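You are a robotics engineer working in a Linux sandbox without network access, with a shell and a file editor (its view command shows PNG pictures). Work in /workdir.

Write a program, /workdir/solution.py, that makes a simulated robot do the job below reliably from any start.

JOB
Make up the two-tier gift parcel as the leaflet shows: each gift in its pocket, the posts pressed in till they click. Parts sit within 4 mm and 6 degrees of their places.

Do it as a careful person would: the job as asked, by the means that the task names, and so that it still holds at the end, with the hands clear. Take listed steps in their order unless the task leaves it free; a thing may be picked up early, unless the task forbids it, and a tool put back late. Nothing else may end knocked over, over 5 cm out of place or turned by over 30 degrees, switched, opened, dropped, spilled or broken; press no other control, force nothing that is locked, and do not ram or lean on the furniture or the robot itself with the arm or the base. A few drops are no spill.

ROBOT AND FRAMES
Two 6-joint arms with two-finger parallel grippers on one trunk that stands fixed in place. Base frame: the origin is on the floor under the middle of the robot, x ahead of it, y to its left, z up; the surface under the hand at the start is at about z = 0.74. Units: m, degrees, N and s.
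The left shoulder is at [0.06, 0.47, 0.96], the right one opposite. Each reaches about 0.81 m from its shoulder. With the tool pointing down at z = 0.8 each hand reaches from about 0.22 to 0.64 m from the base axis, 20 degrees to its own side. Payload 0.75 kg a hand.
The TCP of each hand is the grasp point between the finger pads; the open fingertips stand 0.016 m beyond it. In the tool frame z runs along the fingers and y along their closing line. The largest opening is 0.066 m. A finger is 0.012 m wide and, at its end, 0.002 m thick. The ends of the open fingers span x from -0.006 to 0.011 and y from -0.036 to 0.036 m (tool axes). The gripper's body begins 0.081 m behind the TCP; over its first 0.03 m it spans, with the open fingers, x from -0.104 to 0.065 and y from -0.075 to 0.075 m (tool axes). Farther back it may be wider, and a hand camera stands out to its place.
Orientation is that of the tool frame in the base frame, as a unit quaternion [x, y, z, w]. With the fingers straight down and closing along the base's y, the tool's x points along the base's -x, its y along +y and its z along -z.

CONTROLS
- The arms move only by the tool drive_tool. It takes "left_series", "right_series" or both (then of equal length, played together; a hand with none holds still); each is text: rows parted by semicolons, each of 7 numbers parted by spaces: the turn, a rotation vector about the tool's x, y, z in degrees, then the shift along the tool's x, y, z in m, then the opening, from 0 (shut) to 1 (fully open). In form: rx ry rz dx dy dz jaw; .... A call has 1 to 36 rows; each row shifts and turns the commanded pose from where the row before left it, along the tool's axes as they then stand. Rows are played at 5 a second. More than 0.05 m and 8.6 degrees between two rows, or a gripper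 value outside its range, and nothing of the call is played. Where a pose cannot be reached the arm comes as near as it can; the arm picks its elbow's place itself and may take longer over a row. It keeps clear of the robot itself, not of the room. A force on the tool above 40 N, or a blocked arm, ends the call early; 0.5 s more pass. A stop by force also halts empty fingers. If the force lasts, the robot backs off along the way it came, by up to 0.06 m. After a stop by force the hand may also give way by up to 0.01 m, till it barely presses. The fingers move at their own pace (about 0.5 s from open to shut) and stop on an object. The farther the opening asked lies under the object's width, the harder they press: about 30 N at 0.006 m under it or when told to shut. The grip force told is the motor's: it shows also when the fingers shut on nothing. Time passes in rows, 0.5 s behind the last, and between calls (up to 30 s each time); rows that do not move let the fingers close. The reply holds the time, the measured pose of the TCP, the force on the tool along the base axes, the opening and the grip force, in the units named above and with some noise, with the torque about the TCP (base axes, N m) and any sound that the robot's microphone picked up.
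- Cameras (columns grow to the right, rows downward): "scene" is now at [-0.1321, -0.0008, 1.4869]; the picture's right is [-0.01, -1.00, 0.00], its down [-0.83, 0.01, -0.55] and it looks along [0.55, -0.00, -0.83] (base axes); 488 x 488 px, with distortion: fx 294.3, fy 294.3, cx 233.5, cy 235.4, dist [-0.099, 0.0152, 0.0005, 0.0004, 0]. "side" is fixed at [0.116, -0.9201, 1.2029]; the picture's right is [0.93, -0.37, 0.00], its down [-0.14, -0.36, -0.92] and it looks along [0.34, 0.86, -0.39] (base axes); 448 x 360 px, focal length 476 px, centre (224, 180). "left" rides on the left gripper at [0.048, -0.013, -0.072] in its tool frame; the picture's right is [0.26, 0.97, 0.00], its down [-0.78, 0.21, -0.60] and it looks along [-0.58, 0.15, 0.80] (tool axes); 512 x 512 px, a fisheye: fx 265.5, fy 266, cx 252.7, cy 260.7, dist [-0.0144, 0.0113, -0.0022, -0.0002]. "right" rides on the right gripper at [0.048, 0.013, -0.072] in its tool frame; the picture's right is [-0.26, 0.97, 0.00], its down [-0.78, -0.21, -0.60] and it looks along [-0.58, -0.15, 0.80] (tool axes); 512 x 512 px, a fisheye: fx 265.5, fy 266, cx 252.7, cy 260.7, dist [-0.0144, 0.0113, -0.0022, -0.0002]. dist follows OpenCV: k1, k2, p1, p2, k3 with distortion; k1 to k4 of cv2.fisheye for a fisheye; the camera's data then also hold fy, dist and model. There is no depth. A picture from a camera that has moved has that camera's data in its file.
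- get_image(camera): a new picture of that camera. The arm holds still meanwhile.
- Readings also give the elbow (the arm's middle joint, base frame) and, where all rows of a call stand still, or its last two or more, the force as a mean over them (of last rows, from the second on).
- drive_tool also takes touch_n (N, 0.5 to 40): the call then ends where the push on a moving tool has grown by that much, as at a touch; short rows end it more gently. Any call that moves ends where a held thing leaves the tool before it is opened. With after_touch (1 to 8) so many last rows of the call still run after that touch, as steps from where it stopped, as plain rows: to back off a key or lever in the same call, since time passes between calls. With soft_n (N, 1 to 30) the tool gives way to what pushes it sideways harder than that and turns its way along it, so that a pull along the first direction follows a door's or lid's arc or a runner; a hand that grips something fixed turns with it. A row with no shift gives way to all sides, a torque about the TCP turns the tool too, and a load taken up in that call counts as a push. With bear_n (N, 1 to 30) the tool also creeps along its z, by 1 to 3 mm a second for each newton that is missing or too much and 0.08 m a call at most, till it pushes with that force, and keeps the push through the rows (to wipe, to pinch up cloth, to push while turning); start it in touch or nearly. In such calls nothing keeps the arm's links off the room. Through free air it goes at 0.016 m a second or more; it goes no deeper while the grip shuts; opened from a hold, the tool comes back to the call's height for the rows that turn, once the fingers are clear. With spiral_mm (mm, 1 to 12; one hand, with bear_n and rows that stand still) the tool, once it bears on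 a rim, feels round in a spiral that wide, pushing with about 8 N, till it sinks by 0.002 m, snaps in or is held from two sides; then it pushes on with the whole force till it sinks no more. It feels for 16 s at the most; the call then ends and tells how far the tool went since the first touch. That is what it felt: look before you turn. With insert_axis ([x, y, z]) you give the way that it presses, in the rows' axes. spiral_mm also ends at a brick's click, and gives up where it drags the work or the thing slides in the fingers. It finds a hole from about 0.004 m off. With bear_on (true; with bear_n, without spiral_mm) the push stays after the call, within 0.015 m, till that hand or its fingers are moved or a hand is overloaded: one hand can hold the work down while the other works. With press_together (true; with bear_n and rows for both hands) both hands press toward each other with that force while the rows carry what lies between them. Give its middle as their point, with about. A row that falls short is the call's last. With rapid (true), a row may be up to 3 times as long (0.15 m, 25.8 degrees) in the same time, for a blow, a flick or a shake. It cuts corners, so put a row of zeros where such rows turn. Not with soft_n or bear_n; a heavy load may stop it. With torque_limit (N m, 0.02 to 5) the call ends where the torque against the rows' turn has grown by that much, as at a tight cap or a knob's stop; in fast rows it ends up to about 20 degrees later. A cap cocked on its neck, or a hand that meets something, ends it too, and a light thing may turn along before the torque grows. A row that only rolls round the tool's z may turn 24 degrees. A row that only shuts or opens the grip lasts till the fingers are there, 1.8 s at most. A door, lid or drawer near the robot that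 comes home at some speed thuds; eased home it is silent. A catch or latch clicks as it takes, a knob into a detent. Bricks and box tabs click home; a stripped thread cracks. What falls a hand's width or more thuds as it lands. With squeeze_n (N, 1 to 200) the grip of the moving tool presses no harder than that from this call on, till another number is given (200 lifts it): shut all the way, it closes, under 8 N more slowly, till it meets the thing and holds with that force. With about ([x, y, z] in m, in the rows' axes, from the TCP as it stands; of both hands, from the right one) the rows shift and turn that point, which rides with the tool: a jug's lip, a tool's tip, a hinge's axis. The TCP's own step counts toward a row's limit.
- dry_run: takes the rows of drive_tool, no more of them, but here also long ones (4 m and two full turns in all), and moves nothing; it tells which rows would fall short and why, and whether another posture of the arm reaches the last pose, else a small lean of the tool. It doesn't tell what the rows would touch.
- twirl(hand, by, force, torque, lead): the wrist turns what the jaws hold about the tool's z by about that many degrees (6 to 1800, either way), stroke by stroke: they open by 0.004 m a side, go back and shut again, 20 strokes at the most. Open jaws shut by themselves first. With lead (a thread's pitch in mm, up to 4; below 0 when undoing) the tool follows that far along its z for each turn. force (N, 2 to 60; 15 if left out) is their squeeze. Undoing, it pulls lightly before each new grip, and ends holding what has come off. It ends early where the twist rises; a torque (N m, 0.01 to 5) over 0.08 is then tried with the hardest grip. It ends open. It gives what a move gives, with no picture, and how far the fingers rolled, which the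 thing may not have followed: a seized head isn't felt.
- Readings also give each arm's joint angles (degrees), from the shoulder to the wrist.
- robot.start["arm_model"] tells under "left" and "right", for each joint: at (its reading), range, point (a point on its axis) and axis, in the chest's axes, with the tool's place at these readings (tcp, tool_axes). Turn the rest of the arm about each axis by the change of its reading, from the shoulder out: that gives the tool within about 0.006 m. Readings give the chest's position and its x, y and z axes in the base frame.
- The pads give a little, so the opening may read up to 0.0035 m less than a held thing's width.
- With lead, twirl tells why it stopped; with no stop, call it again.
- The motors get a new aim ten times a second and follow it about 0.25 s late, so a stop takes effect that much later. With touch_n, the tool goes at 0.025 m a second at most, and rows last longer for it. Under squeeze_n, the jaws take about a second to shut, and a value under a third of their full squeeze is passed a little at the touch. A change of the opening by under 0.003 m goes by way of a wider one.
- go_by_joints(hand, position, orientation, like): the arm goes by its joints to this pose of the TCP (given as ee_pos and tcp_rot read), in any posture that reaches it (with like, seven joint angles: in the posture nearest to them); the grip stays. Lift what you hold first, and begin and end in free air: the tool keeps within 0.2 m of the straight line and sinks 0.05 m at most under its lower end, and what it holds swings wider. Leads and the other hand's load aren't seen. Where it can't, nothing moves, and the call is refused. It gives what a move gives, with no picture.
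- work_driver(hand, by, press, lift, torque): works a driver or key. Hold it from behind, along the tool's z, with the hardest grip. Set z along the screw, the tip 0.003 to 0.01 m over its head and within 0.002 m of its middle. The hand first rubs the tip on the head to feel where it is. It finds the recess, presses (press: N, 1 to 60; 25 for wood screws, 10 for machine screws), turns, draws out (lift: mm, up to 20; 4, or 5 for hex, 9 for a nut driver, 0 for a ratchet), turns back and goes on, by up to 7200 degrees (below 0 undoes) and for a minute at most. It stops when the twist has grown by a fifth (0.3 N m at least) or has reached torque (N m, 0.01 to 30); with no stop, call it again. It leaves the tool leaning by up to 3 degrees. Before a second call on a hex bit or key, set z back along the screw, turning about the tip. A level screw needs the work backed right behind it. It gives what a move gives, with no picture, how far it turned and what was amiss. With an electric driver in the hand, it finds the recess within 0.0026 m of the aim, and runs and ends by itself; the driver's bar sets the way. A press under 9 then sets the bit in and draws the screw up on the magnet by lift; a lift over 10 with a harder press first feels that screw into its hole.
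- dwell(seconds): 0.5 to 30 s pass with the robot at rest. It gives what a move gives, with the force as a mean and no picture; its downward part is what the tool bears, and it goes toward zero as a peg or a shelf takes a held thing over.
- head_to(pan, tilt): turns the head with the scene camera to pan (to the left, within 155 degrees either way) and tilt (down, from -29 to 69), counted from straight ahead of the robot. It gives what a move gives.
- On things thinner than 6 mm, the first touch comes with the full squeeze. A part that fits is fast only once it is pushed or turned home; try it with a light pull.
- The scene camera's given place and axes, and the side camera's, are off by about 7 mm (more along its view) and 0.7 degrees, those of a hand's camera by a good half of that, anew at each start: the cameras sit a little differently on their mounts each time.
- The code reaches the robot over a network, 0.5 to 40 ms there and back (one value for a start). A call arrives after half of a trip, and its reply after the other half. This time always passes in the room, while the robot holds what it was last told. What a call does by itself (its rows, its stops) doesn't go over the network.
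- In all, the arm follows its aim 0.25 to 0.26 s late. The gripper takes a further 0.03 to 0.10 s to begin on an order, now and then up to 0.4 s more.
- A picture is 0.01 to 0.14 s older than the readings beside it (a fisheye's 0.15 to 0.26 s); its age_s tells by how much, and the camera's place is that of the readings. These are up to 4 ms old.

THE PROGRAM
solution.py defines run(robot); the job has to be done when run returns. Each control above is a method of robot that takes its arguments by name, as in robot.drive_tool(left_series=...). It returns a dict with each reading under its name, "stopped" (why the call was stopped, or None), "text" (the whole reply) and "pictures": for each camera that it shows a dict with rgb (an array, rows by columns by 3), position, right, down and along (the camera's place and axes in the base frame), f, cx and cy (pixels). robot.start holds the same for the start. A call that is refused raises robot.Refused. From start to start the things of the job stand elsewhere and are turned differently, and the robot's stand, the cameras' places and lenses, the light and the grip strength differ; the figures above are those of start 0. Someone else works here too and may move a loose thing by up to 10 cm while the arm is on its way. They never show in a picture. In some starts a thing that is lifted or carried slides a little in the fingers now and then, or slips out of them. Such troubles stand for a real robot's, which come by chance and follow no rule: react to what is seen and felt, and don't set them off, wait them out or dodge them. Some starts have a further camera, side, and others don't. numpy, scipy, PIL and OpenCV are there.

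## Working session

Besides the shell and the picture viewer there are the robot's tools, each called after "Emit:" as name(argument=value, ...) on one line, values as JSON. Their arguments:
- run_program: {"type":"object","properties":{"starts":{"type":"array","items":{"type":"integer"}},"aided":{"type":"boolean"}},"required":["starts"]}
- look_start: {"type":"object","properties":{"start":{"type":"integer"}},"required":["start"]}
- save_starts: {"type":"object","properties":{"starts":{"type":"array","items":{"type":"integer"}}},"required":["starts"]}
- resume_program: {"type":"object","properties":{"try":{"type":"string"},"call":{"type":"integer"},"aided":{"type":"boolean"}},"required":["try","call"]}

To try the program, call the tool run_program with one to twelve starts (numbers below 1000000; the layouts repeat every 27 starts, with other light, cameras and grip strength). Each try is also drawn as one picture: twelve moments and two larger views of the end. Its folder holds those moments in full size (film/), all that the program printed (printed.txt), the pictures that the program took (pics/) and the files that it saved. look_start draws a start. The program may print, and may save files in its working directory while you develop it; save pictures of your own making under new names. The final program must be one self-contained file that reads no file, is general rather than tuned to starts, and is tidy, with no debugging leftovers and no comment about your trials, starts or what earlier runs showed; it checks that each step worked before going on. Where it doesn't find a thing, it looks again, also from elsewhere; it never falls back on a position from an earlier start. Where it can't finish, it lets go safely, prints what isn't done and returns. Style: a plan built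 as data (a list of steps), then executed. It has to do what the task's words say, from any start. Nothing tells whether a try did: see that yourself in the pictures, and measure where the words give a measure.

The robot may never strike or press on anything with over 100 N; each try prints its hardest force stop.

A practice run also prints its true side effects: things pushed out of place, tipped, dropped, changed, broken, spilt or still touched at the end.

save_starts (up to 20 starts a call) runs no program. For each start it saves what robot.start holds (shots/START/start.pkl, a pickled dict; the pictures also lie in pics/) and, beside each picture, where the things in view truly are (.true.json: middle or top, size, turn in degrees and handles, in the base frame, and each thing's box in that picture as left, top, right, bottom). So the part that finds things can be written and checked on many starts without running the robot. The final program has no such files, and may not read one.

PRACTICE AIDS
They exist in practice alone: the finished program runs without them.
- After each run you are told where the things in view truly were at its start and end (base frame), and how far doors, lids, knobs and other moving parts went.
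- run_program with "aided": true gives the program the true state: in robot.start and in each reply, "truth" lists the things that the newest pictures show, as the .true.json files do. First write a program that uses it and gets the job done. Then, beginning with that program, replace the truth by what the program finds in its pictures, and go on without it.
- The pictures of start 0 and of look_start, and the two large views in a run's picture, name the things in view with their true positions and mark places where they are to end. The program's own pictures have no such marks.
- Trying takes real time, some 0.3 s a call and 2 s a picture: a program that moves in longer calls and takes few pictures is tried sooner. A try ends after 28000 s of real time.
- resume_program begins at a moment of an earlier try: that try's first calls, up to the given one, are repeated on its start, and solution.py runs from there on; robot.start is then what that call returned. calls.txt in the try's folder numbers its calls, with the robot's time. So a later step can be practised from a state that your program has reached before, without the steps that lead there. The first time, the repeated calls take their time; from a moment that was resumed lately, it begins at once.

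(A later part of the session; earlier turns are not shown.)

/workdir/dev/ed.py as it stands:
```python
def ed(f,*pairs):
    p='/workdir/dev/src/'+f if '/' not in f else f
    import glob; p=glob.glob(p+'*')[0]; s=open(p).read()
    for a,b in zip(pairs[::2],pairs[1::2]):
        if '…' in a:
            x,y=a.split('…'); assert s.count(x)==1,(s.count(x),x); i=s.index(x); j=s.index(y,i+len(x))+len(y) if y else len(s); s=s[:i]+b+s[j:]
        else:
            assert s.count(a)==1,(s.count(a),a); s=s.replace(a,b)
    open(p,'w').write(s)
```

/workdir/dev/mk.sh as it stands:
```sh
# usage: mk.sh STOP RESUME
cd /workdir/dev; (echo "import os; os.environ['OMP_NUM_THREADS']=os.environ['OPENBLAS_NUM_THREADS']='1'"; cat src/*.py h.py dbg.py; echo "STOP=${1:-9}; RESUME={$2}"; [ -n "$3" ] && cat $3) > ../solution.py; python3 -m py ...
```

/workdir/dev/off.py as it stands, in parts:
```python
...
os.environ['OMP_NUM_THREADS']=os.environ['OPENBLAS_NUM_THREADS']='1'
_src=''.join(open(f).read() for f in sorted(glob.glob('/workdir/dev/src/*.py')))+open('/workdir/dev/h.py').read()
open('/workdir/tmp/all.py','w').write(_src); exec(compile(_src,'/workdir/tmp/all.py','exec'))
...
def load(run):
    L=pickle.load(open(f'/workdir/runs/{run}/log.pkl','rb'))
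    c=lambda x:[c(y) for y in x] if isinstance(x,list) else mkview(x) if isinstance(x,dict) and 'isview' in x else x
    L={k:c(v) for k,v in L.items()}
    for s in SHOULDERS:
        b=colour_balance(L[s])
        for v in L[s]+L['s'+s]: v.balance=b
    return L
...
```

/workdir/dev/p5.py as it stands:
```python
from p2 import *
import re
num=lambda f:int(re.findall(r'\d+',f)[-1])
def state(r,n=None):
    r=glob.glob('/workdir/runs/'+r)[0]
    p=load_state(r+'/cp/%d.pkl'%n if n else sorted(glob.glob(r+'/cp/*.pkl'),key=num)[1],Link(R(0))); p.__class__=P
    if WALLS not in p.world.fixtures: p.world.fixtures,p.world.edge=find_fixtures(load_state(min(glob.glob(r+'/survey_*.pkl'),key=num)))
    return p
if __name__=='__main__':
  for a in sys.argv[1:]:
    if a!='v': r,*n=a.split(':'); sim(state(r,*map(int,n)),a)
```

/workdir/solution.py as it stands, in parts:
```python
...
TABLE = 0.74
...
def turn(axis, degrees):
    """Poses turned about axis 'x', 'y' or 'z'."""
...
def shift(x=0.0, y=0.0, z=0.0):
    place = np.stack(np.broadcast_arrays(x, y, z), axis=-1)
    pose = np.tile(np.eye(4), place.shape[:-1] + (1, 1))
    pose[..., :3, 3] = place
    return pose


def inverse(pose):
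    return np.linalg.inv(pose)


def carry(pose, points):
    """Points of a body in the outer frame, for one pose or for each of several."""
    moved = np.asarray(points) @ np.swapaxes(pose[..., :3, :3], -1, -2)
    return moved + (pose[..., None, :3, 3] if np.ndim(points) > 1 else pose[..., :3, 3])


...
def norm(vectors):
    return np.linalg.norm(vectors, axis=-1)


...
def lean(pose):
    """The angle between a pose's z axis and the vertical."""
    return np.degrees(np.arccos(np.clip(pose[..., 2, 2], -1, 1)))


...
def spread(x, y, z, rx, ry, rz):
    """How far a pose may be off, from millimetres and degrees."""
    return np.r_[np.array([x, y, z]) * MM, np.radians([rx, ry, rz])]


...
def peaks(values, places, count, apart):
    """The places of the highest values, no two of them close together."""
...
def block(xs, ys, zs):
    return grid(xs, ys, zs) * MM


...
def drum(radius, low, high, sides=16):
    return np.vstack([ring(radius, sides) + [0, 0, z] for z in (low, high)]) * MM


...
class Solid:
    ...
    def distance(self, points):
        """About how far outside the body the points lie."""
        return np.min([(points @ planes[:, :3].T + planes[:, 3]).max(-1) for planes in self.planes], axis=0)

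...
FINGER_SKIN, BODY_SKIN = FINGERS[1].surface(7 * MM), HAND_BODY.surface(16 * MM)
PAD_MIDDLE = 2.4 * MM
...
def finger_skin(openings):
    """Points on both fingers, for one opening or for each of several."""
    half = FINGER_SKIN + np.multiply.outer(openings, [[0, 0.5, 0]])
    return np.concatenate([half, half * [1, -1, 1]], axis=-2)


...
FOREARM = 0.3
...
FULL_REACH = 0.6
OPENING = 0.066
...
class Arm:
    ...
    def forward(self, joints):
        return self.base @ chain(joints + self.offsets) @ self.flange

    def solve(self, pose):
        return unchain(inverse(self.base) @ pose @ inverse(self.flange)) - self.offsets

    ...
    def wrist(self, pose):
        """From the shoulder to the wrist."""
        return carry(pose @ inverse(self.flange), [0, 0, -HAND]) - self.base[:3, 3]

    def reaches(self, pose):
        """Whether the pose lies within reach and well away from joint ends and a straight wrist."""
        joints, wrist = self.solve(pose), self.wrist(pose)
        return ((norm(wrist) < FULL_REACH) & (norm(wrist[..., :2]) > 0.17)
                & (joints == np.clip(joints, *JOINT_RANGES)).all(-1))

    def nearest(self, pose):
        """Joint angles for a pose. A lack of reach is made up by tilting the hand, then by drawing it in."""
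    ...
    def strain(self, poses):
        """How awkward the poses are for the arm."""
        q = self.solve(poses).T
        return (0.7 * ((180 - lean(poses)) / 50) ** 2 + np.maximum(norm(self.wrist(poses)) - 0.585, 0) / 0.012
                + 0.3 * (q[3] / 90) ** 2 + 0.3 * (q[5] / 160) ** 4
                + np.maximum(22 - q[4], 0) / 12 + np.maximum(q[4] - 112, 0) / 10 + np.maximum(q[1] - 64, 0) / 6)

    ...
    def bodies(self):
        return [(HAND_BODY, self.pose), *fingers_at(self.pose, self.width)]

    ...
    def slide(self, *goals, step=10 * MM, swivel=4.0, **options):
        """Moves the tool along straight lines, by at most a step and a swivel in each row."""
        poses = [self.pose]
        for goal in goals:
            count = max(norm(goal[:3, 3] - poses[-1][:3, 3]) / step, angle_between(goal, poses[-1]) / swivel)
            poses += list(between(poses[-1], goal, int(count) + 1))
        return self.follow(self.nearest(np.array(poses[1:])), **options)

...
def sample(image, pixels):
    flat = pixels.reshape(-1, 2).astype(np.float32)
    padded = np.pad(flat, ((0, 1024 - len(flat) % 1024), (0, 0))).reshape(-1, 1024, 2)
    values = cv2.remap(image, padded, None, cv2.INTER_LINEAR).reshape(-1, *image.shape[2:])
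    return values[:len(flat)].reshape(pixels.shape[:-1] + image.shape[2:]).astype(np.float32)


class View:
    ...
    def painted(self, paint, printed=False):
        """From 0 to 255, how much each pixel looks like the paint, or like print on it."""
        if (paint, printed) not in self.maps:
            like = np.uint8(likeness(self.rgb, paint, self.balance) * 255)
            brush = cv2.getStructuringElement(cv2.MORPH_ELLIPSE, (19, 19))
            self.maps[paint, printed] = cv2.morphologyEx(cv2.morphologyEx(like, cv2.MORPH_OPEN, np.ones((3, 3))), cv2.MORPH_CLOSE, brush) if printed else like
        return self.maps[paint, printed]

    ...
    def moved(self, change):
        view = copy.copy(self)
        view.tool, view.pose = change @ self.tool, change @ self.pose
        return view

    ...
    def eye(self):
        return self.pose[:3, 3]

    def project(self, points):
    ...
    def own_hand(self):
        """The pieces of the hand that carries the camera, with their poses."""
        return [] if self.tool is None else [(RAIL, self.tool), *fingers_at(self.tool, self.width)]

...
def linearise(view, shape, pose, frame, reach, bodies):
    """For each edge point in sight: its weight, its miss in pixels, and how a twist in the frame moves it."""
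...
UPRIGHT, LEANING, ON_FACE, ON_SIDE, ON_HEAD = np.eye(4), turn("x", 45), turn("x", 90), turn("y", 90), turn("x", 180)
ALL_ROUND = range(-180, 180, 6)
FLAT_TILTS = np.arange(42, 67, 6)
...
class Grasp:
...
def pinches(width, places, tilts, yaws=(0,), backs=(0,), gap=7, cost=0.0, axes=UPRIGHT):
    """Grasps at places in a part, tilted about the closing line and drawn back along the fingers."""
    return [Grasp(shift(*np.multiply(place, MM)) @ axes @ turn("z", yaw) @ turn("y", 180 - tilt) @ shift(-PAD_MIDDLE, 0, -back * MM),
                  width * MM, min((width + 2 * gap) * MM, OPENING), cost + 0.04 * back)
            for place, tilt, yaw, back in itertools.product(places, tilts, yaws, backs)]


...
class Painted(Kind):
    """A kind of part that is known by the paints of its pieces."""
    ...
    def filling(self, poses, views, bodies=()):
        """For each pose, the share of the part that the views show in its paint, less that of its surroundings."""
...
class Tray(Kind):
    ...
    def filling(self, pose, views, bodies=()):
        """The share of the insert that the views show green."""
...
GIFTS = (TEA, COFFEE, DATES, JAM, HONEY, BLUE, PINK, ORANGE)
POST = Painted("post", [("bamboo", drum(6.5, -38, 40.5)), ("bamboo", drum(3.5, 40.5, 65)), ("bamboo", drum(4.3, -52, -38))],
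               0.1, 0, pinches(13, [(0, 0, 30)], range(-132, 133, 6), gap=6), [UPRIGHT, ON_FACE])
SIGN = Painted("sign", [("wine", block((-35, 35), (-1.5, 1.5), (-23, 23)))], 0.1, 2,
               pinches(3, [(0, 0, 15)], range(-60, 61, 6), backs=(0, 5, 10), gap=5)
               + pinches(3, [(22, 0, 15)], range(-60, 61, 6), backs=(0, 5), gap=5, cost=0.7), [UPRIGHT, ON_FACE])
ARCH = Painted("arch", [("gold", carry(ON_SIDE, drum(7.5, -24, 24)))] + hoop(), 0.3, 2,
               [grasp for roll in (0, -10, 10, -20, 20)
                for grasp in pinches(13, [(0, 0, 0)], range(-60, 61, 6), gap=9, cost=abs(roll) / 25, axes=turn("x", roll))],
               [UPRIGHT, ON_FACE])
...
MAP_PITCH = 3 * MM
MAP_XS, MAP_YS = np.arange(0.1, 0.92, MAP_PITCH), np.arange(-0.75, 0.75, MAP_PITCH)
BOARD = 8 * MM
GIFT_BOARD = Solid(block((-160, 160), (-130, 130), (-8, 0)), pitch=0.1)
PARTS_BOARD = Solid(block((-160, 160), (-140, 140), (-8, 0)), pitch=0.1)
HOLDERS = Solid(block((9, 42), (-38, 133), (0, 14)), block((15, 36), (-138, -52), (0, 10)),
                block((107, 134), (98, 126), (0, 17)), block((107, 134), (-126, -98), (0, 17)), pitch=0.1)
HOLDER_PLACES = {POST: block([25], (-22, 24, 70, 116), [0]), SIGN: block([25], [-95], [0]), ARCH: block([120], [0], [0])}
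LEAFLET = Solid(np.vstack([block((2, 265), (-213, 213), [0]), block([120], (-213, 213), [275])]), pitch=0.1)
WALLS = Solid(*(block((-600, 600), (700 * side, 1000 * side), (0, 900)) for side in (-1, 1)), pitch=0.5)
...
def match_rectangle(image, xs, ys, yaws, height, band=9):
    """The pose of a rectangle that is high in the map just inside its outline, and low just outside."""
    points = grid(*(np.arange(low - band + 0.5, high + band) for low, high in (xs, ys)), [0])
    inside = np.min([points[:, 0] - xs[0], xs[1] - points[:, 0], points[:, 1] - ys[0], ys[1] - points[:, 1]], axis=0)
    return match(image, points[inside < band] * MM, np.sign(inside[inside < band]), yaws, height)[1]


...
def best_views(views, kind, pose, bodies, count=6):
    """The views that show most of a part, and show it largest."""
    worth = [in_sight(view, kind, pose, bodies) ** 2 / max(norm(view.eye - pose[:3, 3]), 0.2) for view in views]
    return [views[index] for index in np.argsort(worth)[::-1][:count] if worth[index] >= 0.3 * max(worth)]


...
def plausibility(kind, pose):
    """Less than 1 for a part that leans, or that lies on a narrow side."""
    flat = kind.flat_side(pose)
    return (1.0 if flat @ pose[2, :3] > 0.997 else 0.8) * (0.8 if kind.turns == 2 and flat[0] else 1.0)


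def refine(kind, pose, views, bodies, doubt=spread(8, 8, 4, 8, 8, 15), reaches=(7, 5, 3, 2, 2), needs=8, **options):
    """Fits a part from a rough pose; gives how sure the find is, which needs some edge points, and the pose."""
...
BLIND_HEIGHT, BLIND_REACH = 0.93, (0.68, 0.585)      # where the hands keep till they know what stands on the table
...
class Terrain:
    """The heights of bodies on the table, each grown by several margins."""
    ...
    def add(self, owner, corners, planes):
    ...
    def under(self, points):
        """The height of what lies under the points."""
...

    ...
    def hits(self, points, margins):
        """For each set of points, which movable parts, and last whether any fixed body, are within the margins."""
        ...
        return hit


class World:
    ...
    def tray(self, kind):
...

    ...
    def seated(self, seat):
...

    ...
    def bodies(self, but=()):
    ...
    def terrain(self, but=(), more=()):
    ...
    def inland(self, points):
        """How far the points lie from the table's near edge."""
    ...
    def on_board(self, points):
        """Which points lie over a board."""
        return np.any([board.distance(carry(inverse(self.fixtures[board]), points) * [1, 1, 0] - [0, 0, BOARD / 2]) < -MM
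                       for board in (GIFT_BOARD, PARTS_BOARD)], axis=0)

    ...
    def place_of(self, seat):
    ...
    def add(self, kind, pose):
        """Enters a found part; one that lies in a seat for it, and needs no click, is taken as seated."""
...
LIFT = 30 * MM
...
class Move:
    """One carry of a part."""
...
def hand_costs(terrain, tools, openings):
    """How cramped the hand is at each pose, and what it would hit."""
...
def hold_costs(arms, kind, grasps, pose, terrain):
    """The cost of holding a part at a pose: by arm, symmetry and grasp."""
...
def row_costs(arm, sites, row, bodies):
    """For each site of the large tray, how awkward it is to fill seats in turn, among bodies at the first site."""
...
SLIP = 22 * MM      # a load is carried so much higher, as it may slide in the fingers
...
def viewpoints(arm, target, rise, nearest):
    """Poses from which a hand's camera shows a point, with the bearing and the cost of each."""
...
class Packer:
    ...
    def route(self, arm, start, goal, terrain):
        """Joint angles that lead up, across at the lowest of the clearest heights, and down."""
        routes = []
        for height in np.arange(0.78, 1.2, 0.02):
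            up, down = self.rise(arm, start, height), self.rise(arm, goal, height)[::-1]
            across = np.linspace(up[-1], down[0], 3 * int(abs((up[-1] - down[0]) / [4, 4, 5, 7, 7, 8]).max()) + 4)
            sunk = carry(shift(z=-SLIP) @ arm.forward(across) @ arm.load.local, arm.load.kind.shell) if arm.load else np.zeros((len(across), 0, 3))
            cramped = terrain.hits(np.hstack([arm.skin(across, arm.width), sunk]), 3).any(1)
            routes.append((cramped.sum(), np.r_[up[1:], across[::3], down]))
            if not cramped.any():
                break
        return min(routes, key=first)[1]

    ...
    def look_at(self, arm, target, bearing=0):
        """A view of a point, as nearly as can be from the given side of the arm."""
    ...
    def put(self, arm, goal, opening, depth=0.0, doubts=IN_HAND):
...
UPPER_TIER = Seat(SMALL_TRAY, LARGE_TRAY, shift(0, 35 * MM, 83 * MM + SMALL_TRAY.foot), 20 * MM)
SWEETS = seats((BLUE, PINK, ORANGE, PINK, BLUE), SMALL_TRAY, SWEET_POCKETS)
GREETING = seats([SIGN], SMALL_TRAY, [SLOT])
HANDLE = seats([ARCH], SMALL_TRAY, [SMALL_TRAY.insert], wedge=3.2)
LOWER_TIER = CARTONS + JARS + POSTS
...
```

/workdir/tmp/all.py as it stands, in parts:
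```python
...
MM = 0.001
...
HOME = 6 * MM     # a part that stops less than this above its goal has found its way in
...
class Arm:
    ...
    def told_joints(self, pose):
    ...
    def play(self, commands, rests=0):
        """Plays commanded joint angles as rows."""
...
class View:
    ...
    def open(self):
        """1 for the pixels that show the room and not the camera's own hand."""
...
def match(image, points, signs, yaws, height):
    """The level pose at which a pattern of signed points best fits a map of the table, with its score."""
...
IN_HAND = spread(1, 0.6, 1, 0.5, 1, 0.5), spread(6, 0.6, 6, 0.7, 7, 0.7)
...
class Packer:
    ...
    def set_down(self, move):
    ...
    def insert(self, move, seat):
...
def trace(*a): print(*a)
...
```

```bash
cd /workdir/dev; cat > e1.py <<'EOF'
from ed import ed
ed('j_', "            if short < HOME:\n                break\n", "            if short < HOME and (not seat.clicks or arm.press_home(clicks)):\n                break\n",
"        for _ in range(15 * seat.clicks):…#D\n", "",
"    def insert(self, move, seat):\n", '    def insert(self, move, seat):\n        """Picks a part up and sets it in its seat."""\n',
"    def set_down(self, move):\n", '    def set_down(self, move):\n        """Picks a part up and sets it down elsewhere on the table."""\n',
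"depth=0.0, doubts=IN_HAND):\n", 'depth=0.0, doubts=IN_HAND):\n        """Carries the load to a goal and lets go of it there."""\n',
)
ed('d_', "    def wedge(self, goal, angle):", '''    def press_home(self, clicks):
        """Presses the load down till more than so many clicks have been heard; tells whether they have."""
        for _ in range(15):
            if self.link.clicks > clicks or self.push > FIRM:
                break
            self.play(self.told_joints(self.aim) + [0, 0.3, 0.13, 0, 0, 0])
            trace('  press',self.push,self.link.clicks-clicks)  #D
        return self.link.clicks > clicks

    def wedge(self, goal, angle):''',
"HOME = 6 * MM     # a part that stops less than this above its goal has found its way in\nTOUCH = 5.0     # newtons: a push that the joints' friction cannot feign\n",
"HOME = 6 * MM       # a part that stops less than this above its goal has found its way in\nTOUCH = 5.0         # newtons: a push that the joints' friction cannot feign\nFIRM = 22.0         # newtons: the hardest push that a part is given\n")
EOF
python3 e1.py; cp -r src src_048
cat > wrap.py <<'EOF'
import glob,re,ast
def wrap(line):
    stack,c,q=[],[],None
    for i,ch in enumerate(line):
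        if q:
            if ch==q:q=None
            continue
        if ch=='"':q=ch
        elif ch=='#':return None
        elif ch in '([{':stack.append(i)
        elif ch in ')]}':
            if not stack:return None
            stack.pop()
        elif ch==' ' and stack:
            m=re.match(r' (for|if|and|or|&|\+|@) ',line[i:])
            if m or line[i-1]==',':
                a,b=line[:i],' '*(stack[-1]+1)+line[i+1:]
                pr={'for':0,'if':.1}.get(m.group(1),.6) if m else .3
                if re.search(r'\bfor [^()]*$',a) and ' in ' not in a[a.rfind('for '):]: continue
                if len(a)<=120 and len(b)<=120:c.append((len(stack)+pr,-i,a+'\n'+b))
    return min(c)[2] if c and min(c)[0]<2.5 else None
for f in sorted(glob.glob('src/*.py')):
    s=open(f).read();out=[]
    for l in s.split('\n'):
        if len(l)>120 and not l.endswith('#D'):
            w=wrap(l)
            print(f[4:6],'OK' if w else 'HAND'); print(w or l)
        out.append(l)
EOF
python3 wrap.py | sed 's/^ \{12,\}/            /' | awk '/^[a-j]_ /{printf "%s|",$0; next}{print}' | tr -s ' '
```

```text
c_ OK| self.points, self.tangents, self.one_side, self.other_side, piece = np.split(np.array(samples), [3, 6, 9, 12],
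 1)
d_ OK| span = np.minimum(np.sqrt(FULL_REACH ** 2 - wrist[..., 2] ** 2),
 lowest_elbow[0] + np.sqrt(FOREARM ** 2 - drop ** 2))
d_ HAND| """Moves through joint angles, the command leading each joint by its friction; tells by how much they fall short."""
d_ OK| marks = self.forward(self.joints
 + np.r_[np.zeros((1, 6)), 0.1 * np.eye(6)]) @ self.load.local @ inverse(goal) @ mark
e_ OK| self.maps[paint, printed] = cv2.morphologyEx(cv2.morphologyEx(like, cv2.MORPH_OPEN, np.ones((3, 3))),
 cv2.MORPH_CLOSE, brush) if printed else like
e_ OK| pixels, along, out = view.project(carry(pose,
 np.array([points, points + 1e-4 * tangents, points + 1e-4 * outward])))
e_ OK| return weights, (found * normals).sum(1) - moved[0], np.c_[slope,
 np.cross((places - frame[:3, 3]) @ frame[:3, :3], slope)]
e_ OK| weights, misses, slope = linearise(view, each, drifts[index] @ place, frame, reach,
 [*bodies, *view.own_hand()])
f_ HAND| return [Grasp(shift(*np.multiply(place, MM)) @ axes @ turn("z", yaw) @ turn("y", 180 - tilt) @ shift(-PAD_MIDDLE, 0, -back * MM),
f_ OK| exposed = (self.distance(self.points + 0.5 * MM * outward) > 0) & (self.points[:, 2] > (bands[-1][1] * MM
 if bands else -1))
f_ OK| edge, outward, share = self.points[self.probes], outward[self.probes], np.linspace(0, 1, len(self.probes))[:,
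 None]
f_ OK| sides = [side[self.probes] @ np.swapaxes(poses[..., :3, :3], -1, -2)
 for side in (self.one_side, self.other_side)]
f_ OK| like[0] = np.maximum(like[0], sample(view.painted(paint),
 pixels[0]) * (self.paints[self.piece[self.probes]] == paint))
f_ OK| grasps = pinches(44, [(0, 0, 11)], ALL_ROUND) + pinches(43, [(0, 0, 14)], [*FLAT_TILTS, *-FLAT_TILTS], backs=(9,),
 cost=1.5)
f_ OK|POST = Painted("post",
 [("bamboo", drum(6.5, -38, 40.5)), ("bamboo", drum(3.5, 40.5, 65)), ("bamboo", drum(4.3, -52, -38))],
f_ HAND| for grasp in pinches(13, [(0, 0, 0)], range(-60, 61, 6), gap=9, cost=abs(roll) / 25, axes=turn("x", roll))],
g_ OK|HOLDER_PLACES = {POST: block([25], (-22, 24, 70, 116), [0]), SIGN: block([25], [-95], [0]),
 ARCH: block([120], [0], [0])}
g_ OK| np.add.at(template, tuple(np.round(carry(turn("z", yaw), points)[:, :2].T / MAP_PITCH).astype(int) + half),
 signs)
g_ HAND| """The boards, their holders, the leaflet and what may stand at the table's ends; and the pose of the table's near edge."""
g_ OK| edge = match_rectangle(bare * (abs(MAP_XS - x + 0.23) < 0.07)[:, None], (0, 400), (-450, 450), yaws[12:-12], TABLE,
 band=15)
g_ OK| votes, size = (shown / total).mean(0), np.median(np.ptp(kind.pieces[0], axis=0)) / (ground[1, 0, 0] - ground[0, 0,
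 0])
g_ HAND| """Fits a part with the first of several growing doubts, unless a larger one leads clearly and keeps it above a floor."""
g_ OK| return refine(kind, poses[kind.filling(poses, views).argmax()], views, bodies, spread(5, 1, 5, 2, 8, 2), needs=40,
 axes=tool)
g_ HAND| """Shifts a resting part, and tips it in steps of some degrees, till it best fills its paint; gives the filling and the pose."""
g_ HAND| poses = shift(*pose[:3, 3]) @ shift(x, y) @ turn("x", rx) @ turn("y", ry) @ turn("z", rz) @ shift(*-pose[:3, 3]) @ pose
g_ OK| chosen = yaw < (360 / (kind.turns or 360) if abs(rest[2, 2]) > 0.9 else 180
 if kind.seal and rest is not LEANING else 360)
g_ OK| finds = [refine(kind, pose, views, bodies, spread(8, 8, 4, tip + 1, tip + 1, 15))
 for score, pose, tip in guesses if score > floor]
g_ OK| sureness, pose = max([(sureness * plausibility(kind, pose), pose) for sureness, pose in finds], key=first,
 default=(0.0, None))
g_ HAND| joints = arm.solve(poses[arm.reaches(poses) & (hand[..., 2].min(1) > BLIND_HEIGHT) & (abs(hand[..., :2]) < BLIND_REACH).all((1, 2))])
h_ HAND| return self.seated(UPPER_TIER) if part.seat in LOWER_TIER else part.seat in SWEETS + GREETING and self.seated(*HANDLE)
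h_ HAND| return np.any([board.distance(carry(inverse(self.fixtures[board]), points) * [1, 1, 0] - [0, 0, BOARD / 2]) < -MM
h_ OK| return [(part.kind, part.pose)
 for part in self.parts if part is tray or (part.host is tray and part.seat.clicks)]
h_ HAND| if seat.kind is kind and not seat.clicks and norm((self.place_of(seat) - pose)[:3, 3]) < HOME and lean(pose) < 8:
h_ OK| ground[...,
 2] = Terrain([body for body in self.bodies() if body[0] not in (HOLDERS, LEAFLET, WALLS)]).under(ground)
h_ OK| finds = [(*refine(kind, pose, best_views(views, kind, pose, screens), screens), kind)
 for kind, pose in doubtful]
h_ OK| inside = [solid.distance(carry(inverse(place), points)) < -MM
 for solid, place in self.bodies() if solid is not HOLDERS]
i_ OK| costs[index][chosen] = arm.strain(tools[chosen]) + hand_costs(terrain, tools[chosen],
 openings[chosen.nonzero()[1]])[0]
i_ OK| room, flat = (cv2.distanceTransform(np.uint8(mask), cv2.DIST_L2, 3).ravel() * terrain.CELL
 for mask in (empty, empty & even))
i_ HAND| for spot in peaks(room - np.maximum(0.5 * (reach - 0.48), 0) - np.maximum(0.35 - reach, 0), places, count, 0.06)]
i_ OK| return Move(to_go[-1], part, arms[arm], replace(grasp, pose=taken @ grasp.pose),
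 [poses[stage] @ set_down @ inverse(taken)],
i_ HAND| list(itertools.compress(terrain.movable, hits)), np.vstack(carry(tools, np.r_[BODY_SKIN, finger_skin(OPENING)])))
i_ HAND| now, later = (np.min(hold_costs(arms, part.kind, grasps, part.pose, world.terrain([part], more)) + [grasp.cost for grasp in grasps])
i_ OK| grasps = [(symmetry @ grasp.pose, grasp.opening, grasp.cost) for symmetry in kind.symmetries
 for grasp in kind.grasps]
i_ OK| total += np.minimum(*(row_costs(arms[row[0].kind not in GIFTS], sites, order, bodies)
 for order in (row, row[::-1])))
i_ OK| row = shift(gap[0] - world.inland(gap) + np.arange(0.1, 0.22, 0.005), gap[1] + y, tray.pose[2, 3]) @ turn("z",
 yaw)
i_ OK| best = Move(total, tray, arm, grasp, way[1:], list(itertools.compress(terrain.movable, hits)),
 np.vstack(swept))
j_ OK|SURVEY = {"left": [(0.33, 0.02), (0.58, 0.02), (0.66, 0.25), (0.48, 0.22), (0.33, 0.25), (0.36, 0.48), (0.52, 0.48),
 (0.68, 0.46)],
j_ OK| sunk = carry(shift(z=-SLIP) @ arm.forward(across) @ arm.load.local,
 arm.load.kind.shell) if arm.load else np.zeros((len(across), 0, 3))
j_ HAND| taken = cKDTree(np.vstack(holder.skin(holder.nearest(shift(z=np.arange(-0.03, 0.07, 0.03)) @ holder.pose), OPENING)))
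j_ OK| tools, bearings, costs = viewpoints(arm, np.r_[marks.mean(0)[:2], marks[:, 2].min()], 40,
 0.14 + 0.7 * part.kind.radius)
j_ OK| return [view for arm in self.arms[::-1] for side in (-45, 45)
 for view in self.look_at(arm, tray.pose[:3, 3], side)]
j_ OK| short = arm.slide(shift(*LIFT * upward) @ tool, shift(*10 * MM * upward) @ tool, step=7 * MM, rests=1,
 learn=True)
j_ OK| self.put(arm, self.taken_from, arm.width + 14 * MM,
 14 * MM * (arm.load.kind in HOLDER_PLACES and lean(self.taken_from) < 10))
```

```bash
cd /workdir/dev; cat > e1.py <<'EOF'
import glob
def ln(f,*pairs):
    """replace the one line that contains a key"""
    p=glob.glob('src/'+f+'*')[0]; L=open(p).read().split('\n')
    for k,new in zip(pairs[::2],pairs[1::2]):
        I=[i for i,l in enumerate(L) if k in l and not l.endswith('#D')]; assert len(I)==1,(k,len(I))
        ind=L[I[0]][:len(L[I[0]])-len(L[I[0]].lstrip())]
        L[I[0]:I[0]+1]=[ind+l for l in new.split('\n')] if new else []
    open(p,'w').write('\n'.join(L))
ln('c_','self.points, self.tangents, self.one_side','self.points, self.tangents, self.one_side, self.other_side, piece = np.hsplit(np.array(samples), [3, 6, 9, 12])')
ln('d_','span = np.minimum(np.sqrt(FULL','''span = np.minimum(np.sqrt(FULL_REACH ** 2 - wrist[..., 2] ** 2),
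                  lowest_elbow[0] + np.sqrt(FOREARM ** 2 - drop ** 2))''',
'Moves through joint angles','"""Moves through joint angles, the command leading each joint by its friction; gives their shortfall."""',
'marks = self.forward(self.joints','''tools = self.forward(self.joints + np.r_[np.zeros((1, 6)), 0.1 * np.eye(6)])
marks = tools @ self.load.local @ inverse(goal) @ mark''')
ln('e_','brush = cv2.getStructuringElement','''if printed:
    like = cv2.morphologyEx(like, cv2.MORPH_OPEN, np.ones((3, 3)))
    like = cv2.morphologyEx(like, cv2.MORPH_CLOSE, cv2.getStructuringElement(cv2.MORPH_ELLIPSE, (19, 19)))''',
'self.maps[paint, printed] = cv2','self.maps[paint, printed] = like',
'pixels, along, out = view.project','''nearby = np.array([points, points + 1e-4 * tangents, points + 1e-4 * outward])
pixels, along, out = view.project(carry(pose, nearby))''',
'return weights, (found * normals)','''levers = (places - frame[:3, 3]) @ frame[:3, :3]
return weights, (found * normals).sum(1) - moved[0], np.c_[slope, np.cross(levers, slope)]''',
'weights, misses, slope = linearise','''screens = [*bodies, *view.own_hand()]
weights, misses, slope = linearise(view, each, drifts[index] @ place, frame, reach, screens)''')
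ln('f_','return [Grasp(shift(*np.multiply','''return [Grasp(shift(*np.multiply(place, MM)) @ axes @ turn("z", yaw) @ turn("y", 180 - tilt)
              @ shift(-PAD_MIDDLE, 0, -back * MM),''',
'exposed = (self.distance','''exposed = self.distance(self.points + 0.5 * MM * outward) > 0
if bands:
    exposed &= self.points[:, 2] > bands[-1][1] * MM''',
'edge, outward, share = self.points','''edge, outward = self.points[self.probes], outward[self.probes]
share = np.linspace(0, 1, len(self.probes))[:, None]''',
'sides = [side[self.probes]','''sides = [side[self.probes] @ np.swapaxes(poses[..., :3, :3], -1, -2)
         for side in (self.one_side, self.other_side)]''',
'like[0] = np.maximum','''wears = self.paints[self.piece[self.probes]] == paint
like[0] = np.maximum(like[0], sample(view.painted(paint), pixels[0]) * wears)''',
'grasps = pinches(44','''grasps = pinches(44, [(0, 0, 11)], ALL_ROUND)
grasps += pinches(43, [(0, 0, 14)], [*FLAT_TILTS, *-FLAT_TILTS], backs=(9,), cost=1.5)''',
'POST = Painted("post"','POST = Painted("post", [("bamboo", drum(*size)) for size in ((6.5, -38, 40.5), (3.5, 40.5, 65), (4.3, -52, -38))],',
'for grasp in pinches(13, [(0, 0, 0)]','''for grasp in pinches(13, [(0, 0, 0)], range(-60, 61, 6),
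                     gap=9, cost=abs(roll) / 25, axes=turn("x", roll))],''')
ln('g_','HOLDER_PLACES = ','''HOLDER_PLACES = {POST: block([25], (-22, 24, 70, 116), [0]),
                 SIGN: block([25], [-95], [0]),
                 ARCH: block([120], [0], [0])}''',
'np.add.at(template','''cells = np.round(carry(turn("z", yaw), points)[:, :2].T / MAP_PITCH).astype(int) + half
np.add.at(template, tuple(cells), signs)''',
'The boards, their holders, the leaflet','"""The poses of the things that the arms must keep clear of, and that of the table\'s near edge."""',
'edge = match_rectangle(bare','''before = (abs(MAP_XS - x + 0.23) < 0.07)[:, None]
edge = match_rectangle(bare * before, (0, 400), (-450, 450), yaws[12:-12], TABLE, band=15)''',
'votes, size = (shown / total)','''votes = (shown / total).mean(0)
size = np.median(np.ptp(kind.pieces[0], axis=0)) / (ground[1, 0, 0] - ground[0, 0, 0])''',
'Fits a part with the first of several','"""Fits a part with the least of several doubts, unless a larger one leads clearly and keeps it above a floor."""',
'return refine(kind, poses[kind.filling','''rough = poses[kind.filling(poses, views).argmax()]
return refine(kind, rough, views, bodies, spread(5, 1, 5, 2, 8, 2), needs=40, axes=tool)''',
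'Shifts a resting part, and tips it','"""Shifts and tips a resting part till it best fills its paint; gives the filling and the pose."""',
'poses = shift(*pose[:3, 3]) @ shift(x, y)','''changes = shift(x, y) @ turn("x", rx) @ turn("y", ry) @ turn("z", rz)
poses = shift(*pose[:3, 3]) @ changes @ shift(*-pose[:3, 3]) @ pose''',
'chosen = yaw < (360','''if abs(rest[2, 2]) > 0.9:
    chosen = yaw < 360 / (kind.turns or 360)
else:
    chosen = yaw < (180 if kind.seal and rest is not LEANING else 360)''',
'finds = [refine(kind, pose, views, bodies, spread(8, 8, 4, tip','''finds = [refine(kind, pose, views, bodies, spread(8, 8, 4, tip + 1, tip + 1, 15))
         for score, pose, tip in guesses if score > floor]''',
'sureness, pose = max([(sureness * plaus','''finds = [(sureness * plausibility(kind, pose), pose) for sureness, pose in finds]
sureness, pose = max(finds, key=first, default=(0.0, None))''',
'joints = arm.solve(poses[arm.reaches(poses) &','''safe = (hand[..., 2].min(1) > BLIND_HEIGHT) & (abs(hand[..., :2]) < BLIND_REACH).all((1, 2))
joints = arm.solve(poses[arm.reaches(poses) & safe])''')
ln('h_','return self.seated(UPPER_TIER) if','''if part.seat in LOWER_TIER:
    return self.seated(UPPER_TIER)
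return part.seat in SWEETS + GREETING and self.seated(*HANDLE)''',
'return np.any([board.distance','''def over(board):
    inside = carry(inverse(self.fixtures[board]), points) * [1, 1, 0] - [0, 0, BOARD / 2]
    return board.distance(inside) < -MM
@@
return over(GIFT_BOARD) | over(PARTS_BOARD)''',
'for board in (GIFT_BOARD, PARTS_BOARD)], axis=0)','',
'return [(part.kind, part.pose) for part in self.parts if part is tray','''return [(part.kind, part.pose) for part in self.parts
        if part is tray or (part.host is tray and part.seat.clicks)]''',
'if seat.kind is kind and not seat.clicks and','''if (seat.kind is kind and not seat.clicks
        and norm((self.place_of(seat) - pose)[:3, 3]) < HOME and lean(pose) < 8):''',
'ground[..., 2] = Terrain','''supports = [body for body in self.bodies() if body[0] not in (HOLDERS, LEAFLET, WALLS)]
ground[..., 2] = Terrain(supports).under(ground)''',
'finds = [(*refine(kind, pose, best_views','''finds = [(*refine(kind, pose, best_views(views, kind, pose, screens), screens), kind)
         for kind, pose in doubtful]''',
'inside = [solid.distance(carry(inverse(place)','''inside = [solid.distance(carry(inverse(place), points)) < -MM
          for solid, place in self.bodies() if solid is not HOLDERS]''')
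ln('i_','costs[index][chosen] = arm.strain','''cramp, _ = hand_costs(terrain, tools[chosen], openings[chosen.nonzero()[1]])
costs[index][chosen] = arm.strain(tools[chosen]) + cramp''',
'room, flat = (cv2.distanceTransform','''room, flat = (cv2.distanceTransform(np.uint8(mask), cv2.DIST_L2, 3).ravel() * terrain.CELL
              for mask in (empty, empty & even))''',
'for spot in peaks(room -','''for spot in peaks(room - np.maximum(0.5 * (reach - 0.48), 0) - np.maximum(0.35 - reach, 0),
                  places, count, 0.06)]''',
'return Move(to_go[-1]','''way, swept = [poses[stage] @ set_down @ inverse(taken)], carry(tools, np.r_[BODY_SKIN, finger_skin(OPENING)])
return Move(to_go[-1], part, arms[arm], replace(grasp, pose=taken @ grasp.pose), way,''',
'np.vstack(carry(tools, np.r_[BODY_SKIN','list(itertools.compress(terrain.movable, hits)), np.vstack(swept))',
'now, later = (np.min(hold_costs','''extras = [grasp.cost for grasp in grasps]
now, later = (np.min(hold_costs(arms, part.kind, grasps, part.pose, world.terrain([part], more)) + extras)''',
'grasps = [(symmetry @ grasp.pose, grasp.opening','''grasps = [(symmetry @ grasp.pose, grasp.opening, grasp.cost)
          for symmetry in kind.symmetries for grasp in kind.grasps]''',
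'total += np.minimum(*(row_costs','''arm = arms[row[0].kind not in GIFTS]
total += np.minimum(*(row_costs(arm, sites, order, bodies) for order in (row, row[::-1])))''',
'row = shift(gap[0] - world.inland','''xs = gap[0] - world.inland(gap) + np.arange(0.1, 0.22, 0.005)
row = shift(xs, gap[1] + y, tray.pose[2, 3]) @ turn("z", yaw)''',
'best = Move(total, tray','''blockers = list(itertools.compress(terrain.movable, hits))
best = Move(total, tray, arm, grasp, way[1:], blockers, np.vstack(swept))''')
ln('j_','SURVEY = {"left"','''SURVEY = {"left": [(0.33, 0.02), (0.58, 0.02), (0.66, 0.25), (0.48, 0.22),
                   (0.33, 0.25), (0.36, 0.48), (0.52, 0.48), (0.68, 0.46)],''',
'sunk = carry(shift(z=-SLIP)','''skin = arm.skin(across, arm.width)
if arm.load:
    sunk = shift(z=-SLIP) @ arm.forward(across) @ arm.load.local
    skin = np.hstack([skin, carry(sunk, arm.load.kind.shell)])''',
'cramped = terrain.hits(np.hstack','cramped = terrain.hits(skin, 3).any(1)',
'taken = cKDTree(','''stroke = holder.nearest(shift(z=np.arange(-0.03, 0.07, 0.03)) @ holder.pose)
taken = cKDTree(np.vstack(holder.skin(stroke, OPENING)))''',
'tools, bearings, costs = viewpoints(arm, np.r_','''target = np.r_[marks.mean(0)[:2], marks[:, 2].min()]
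tools, bearings, costs = viewpoints(arm, target, 40, 0.14 + 0.7 * part.kind.radius)''',
'return [view for arm in self.arms[::-1]','''return [view for arm, side in itertools.product(self.arms[::-1], (-45, 45))
        for view in self.look_at(arm, tray.pose[:3, 3], side)]''',
'short = arm.slide(shift(*LIFT * upward)','''approach = [shift(*height * upward) @ tool for height in (LIFT, 10 * MM)]
short = arm.slide(*approach, step=7 * MM, rests=1, learn=True)''',
'self.put(arm, self.taken_from, arm.width','''in_holder = arm.load.kind in HOLDER_PLACES and lean(self.taken_from) < 10
self.put(arm, self.taken_from, arm.width + 14 * MM, 14 * MM * in_holder)''')
import re
for p in glob.glob('src/*.py'):
    s=open(p).read(); open(p,'w').write(re.sub(r'(?m)^ *@@$','',s))
EOF
python3 e1.py
cat > fin.py <<'EOF'
import glob,re,ast,collections
s=''.join(open(f).read() for f in sorted(glob.glob('/workdir/dev/src/*.py')))
s='\n'.join(l for l in s.split('\n') if not l.endswith('#D'))
s=re.sub(r'\n{2,}(# -{20})',r'\n\n\n\1',s); s=re.sub(r'\n{4,}','\n\n\n',s).rstrip()+'\n'
open('/workdir/solution.py','w').write(s)
t=ast.parse(s); print(len(s.splitlines()),'lines; long',[i+1 for i,l in enumerate(s.splitlines()) if len(l)>120 or l!=l.rstrip()])
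print('debug',re.findall(r'\b(?:trace\w*|shot|keep|checkpoint|six|off)\(|\.note\b|track\.loose|#D',s))
c=collections.Counter(re.findall(r'[A-Za-z_]\w*',s))
d={n.name for n in ast.walk(t) if isinstance(n,(ast.FunctionDef,ast.ClassDef))}|{n.id for n in ast.walk(t) if isinstance(n,ast.Name)and isinstance(n.ctx,ast.Store)}|{n.attr for n in ast.walk(t) if isinstance(n,ast.Attribute)and isinstance(n.ctx,ast.Store)}|{(a.asname or a.name) for n in ast.walk(t) if isinstance(n,(ast.Import,ast.ImportFrom)) for a in n.names}
used={n.id for n in ast.walk(t) if isinstance(n,ast.Name)and isinstance(n.ctx,ast.Load)}|{n.attr for n in ast.walk(t) if isinstance(n,ast.Attribute)and isinstance(n.ctx,ast.Load)}
print('unused',sorted(d-used))
for f in ast.walk(t):
    if isinstance(f,ast.FunctionDef):
        st={n.id for n in ast.walk(f) if isinstance(n,ast.Name)and isinstance(n.ctx,ast.Store)}|{a.arg for a in f.args.args}; ld={n.id for n in ast.walk(f) if isinstance(n,ast.Name)and isinstance(n.ctx,ast.Load)}
        if st-ld-{'_','self'}: print(' ',f.name,st-ld-{'_','self'})
import builtins,symtable
top=symtable.symtable(s,'s','exec'); G={x.get_name() for x in top.get_symbols() if x.is_assigned() or x.is_imported() or x.is_namespace()}|set(dir(builtins))
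def walk(tb):
    for x in tb.get_symbols():
        if x.is_global() and x.get_name() not in G: print('UNDEFINED',tb.get_name(),x.get_name())
    for ch in tb.get_children(): walk(ch)
walk(top)
EOF
python3 fin.py; sh mk.sh 99 ""; python3 fk.py 042_start123:751 3 22 2>&1 | tail -8; ls *.py | tr '\n' ' '; head -c 1500 fk.py
```

```text
2260 lines; long []
debug []
unused ['_', 'run']
  outline {'eye'}
  contrast {'kinds'}
  contrast {'view'}
042_start123:751 calls 70 5s [ -87.  -22.   27.  -29.   25. -102.] [ 62.  47. 106.  45. 109.  87.] [] []
3 calls 513 37s [-84. -22.  26. -69.  20. -89.] [ 75.  64. 144.  34. 112. 158.] [] []
22 calls 535 47s [-79. -22.  26. -65.  20. -99.] [ 70.  60. 143.  55. 108. 152.] [] []
calib.py dbg.py e.py e1.py ed.py fin.py fk.py h.py l1.py m1.py mont.py off.py p1.py p2.py p3.py p4.py p5.py plot.py q.py s.py st.py t1.py t2.py t3.py w1.py w2.py w3.py w4.py w5.py w6.py w7.py w8.py wrap.py x1.py x2.py x3.py x4.py x5.py x6.py x7.py y.py # whole plan on a stand-in robot (no vision): fk.py LAYOUT | RUN:CP ...
from p5 import *
import off,io,traceback
G=off.__dict__
class Fake:
    Refused=KeyError
    def __init__(s,p):
        s.p=p; s.q={a.side:a.told_joints(a.aim) for a in p.arms}; s.aim={a.side:a.aim for a in p.arms}; s.w={k:.066 for k in s.q}; s.held=0; s.goal=None; s.n=0; s.cmds=[]
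    def reply(s):
        r=dict(text='heard: snap' if s.goal is not None else '',stopped=None); s.n+=1
        for a in s.p.arms:
            T=a.told_base@chain(s.q[a.side]); F=20*bool(a.load and s.goal is not None and (a.forward(s.q[a.side])@a.load.local)[2,3]<s.goal[2,3])
            r.update({a.side+'_ee_pos':T[:3,3],a.side+'_tcp_rot':Rotation.from_matrix(T[:3,:3]).as_quat(),a.side+'_grip_width':s.w[a.side],a.side+'_force':[0,0,F]})
        return r
    def drive_tool(s,**k):
        (n,rows),=k.items(); side=n[:-7]; a=s.p.arms[side=='right']
        for r in rows.split(';'):
            r=np.array(r.split(),float); s.aim[side]=s.aim[side]@twist(np.r_[r[3:6],np.radians(r[:3])]); c=a.told_joints(s.aim[side]); lo,hi=a.leads(s.q[side]); s.q[side]=np.clip(s.q[side],c-hi,c-lo); s.w[side]=max(r[6]*.066,s.held); s.cmds.append(c)
        return s.reply()
    def go_by_joints(s,hand,**k): s.aim[hand]=s.p.arms[hand=='right'].told_pose; return s.reply()
def stub(kind,pose,*a,**k): return .6,pose
stub.loose=0; refine.note=(); G['track']=stub; G['best_views']=lambda v,*a:v; G['in_sight']=lambda *a:1
class Q(Packer):
    def look(s,arm)
```

```bash
cd /workdir/dev; python3 fin.py | head -3; cp ../solution.py final_049.py; df -h /workdir | tail -1
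```

```text
2260 lines; long []
debug []
unused ['_', 'run']
/dev/vda        252G   15G   68G  18% /
```

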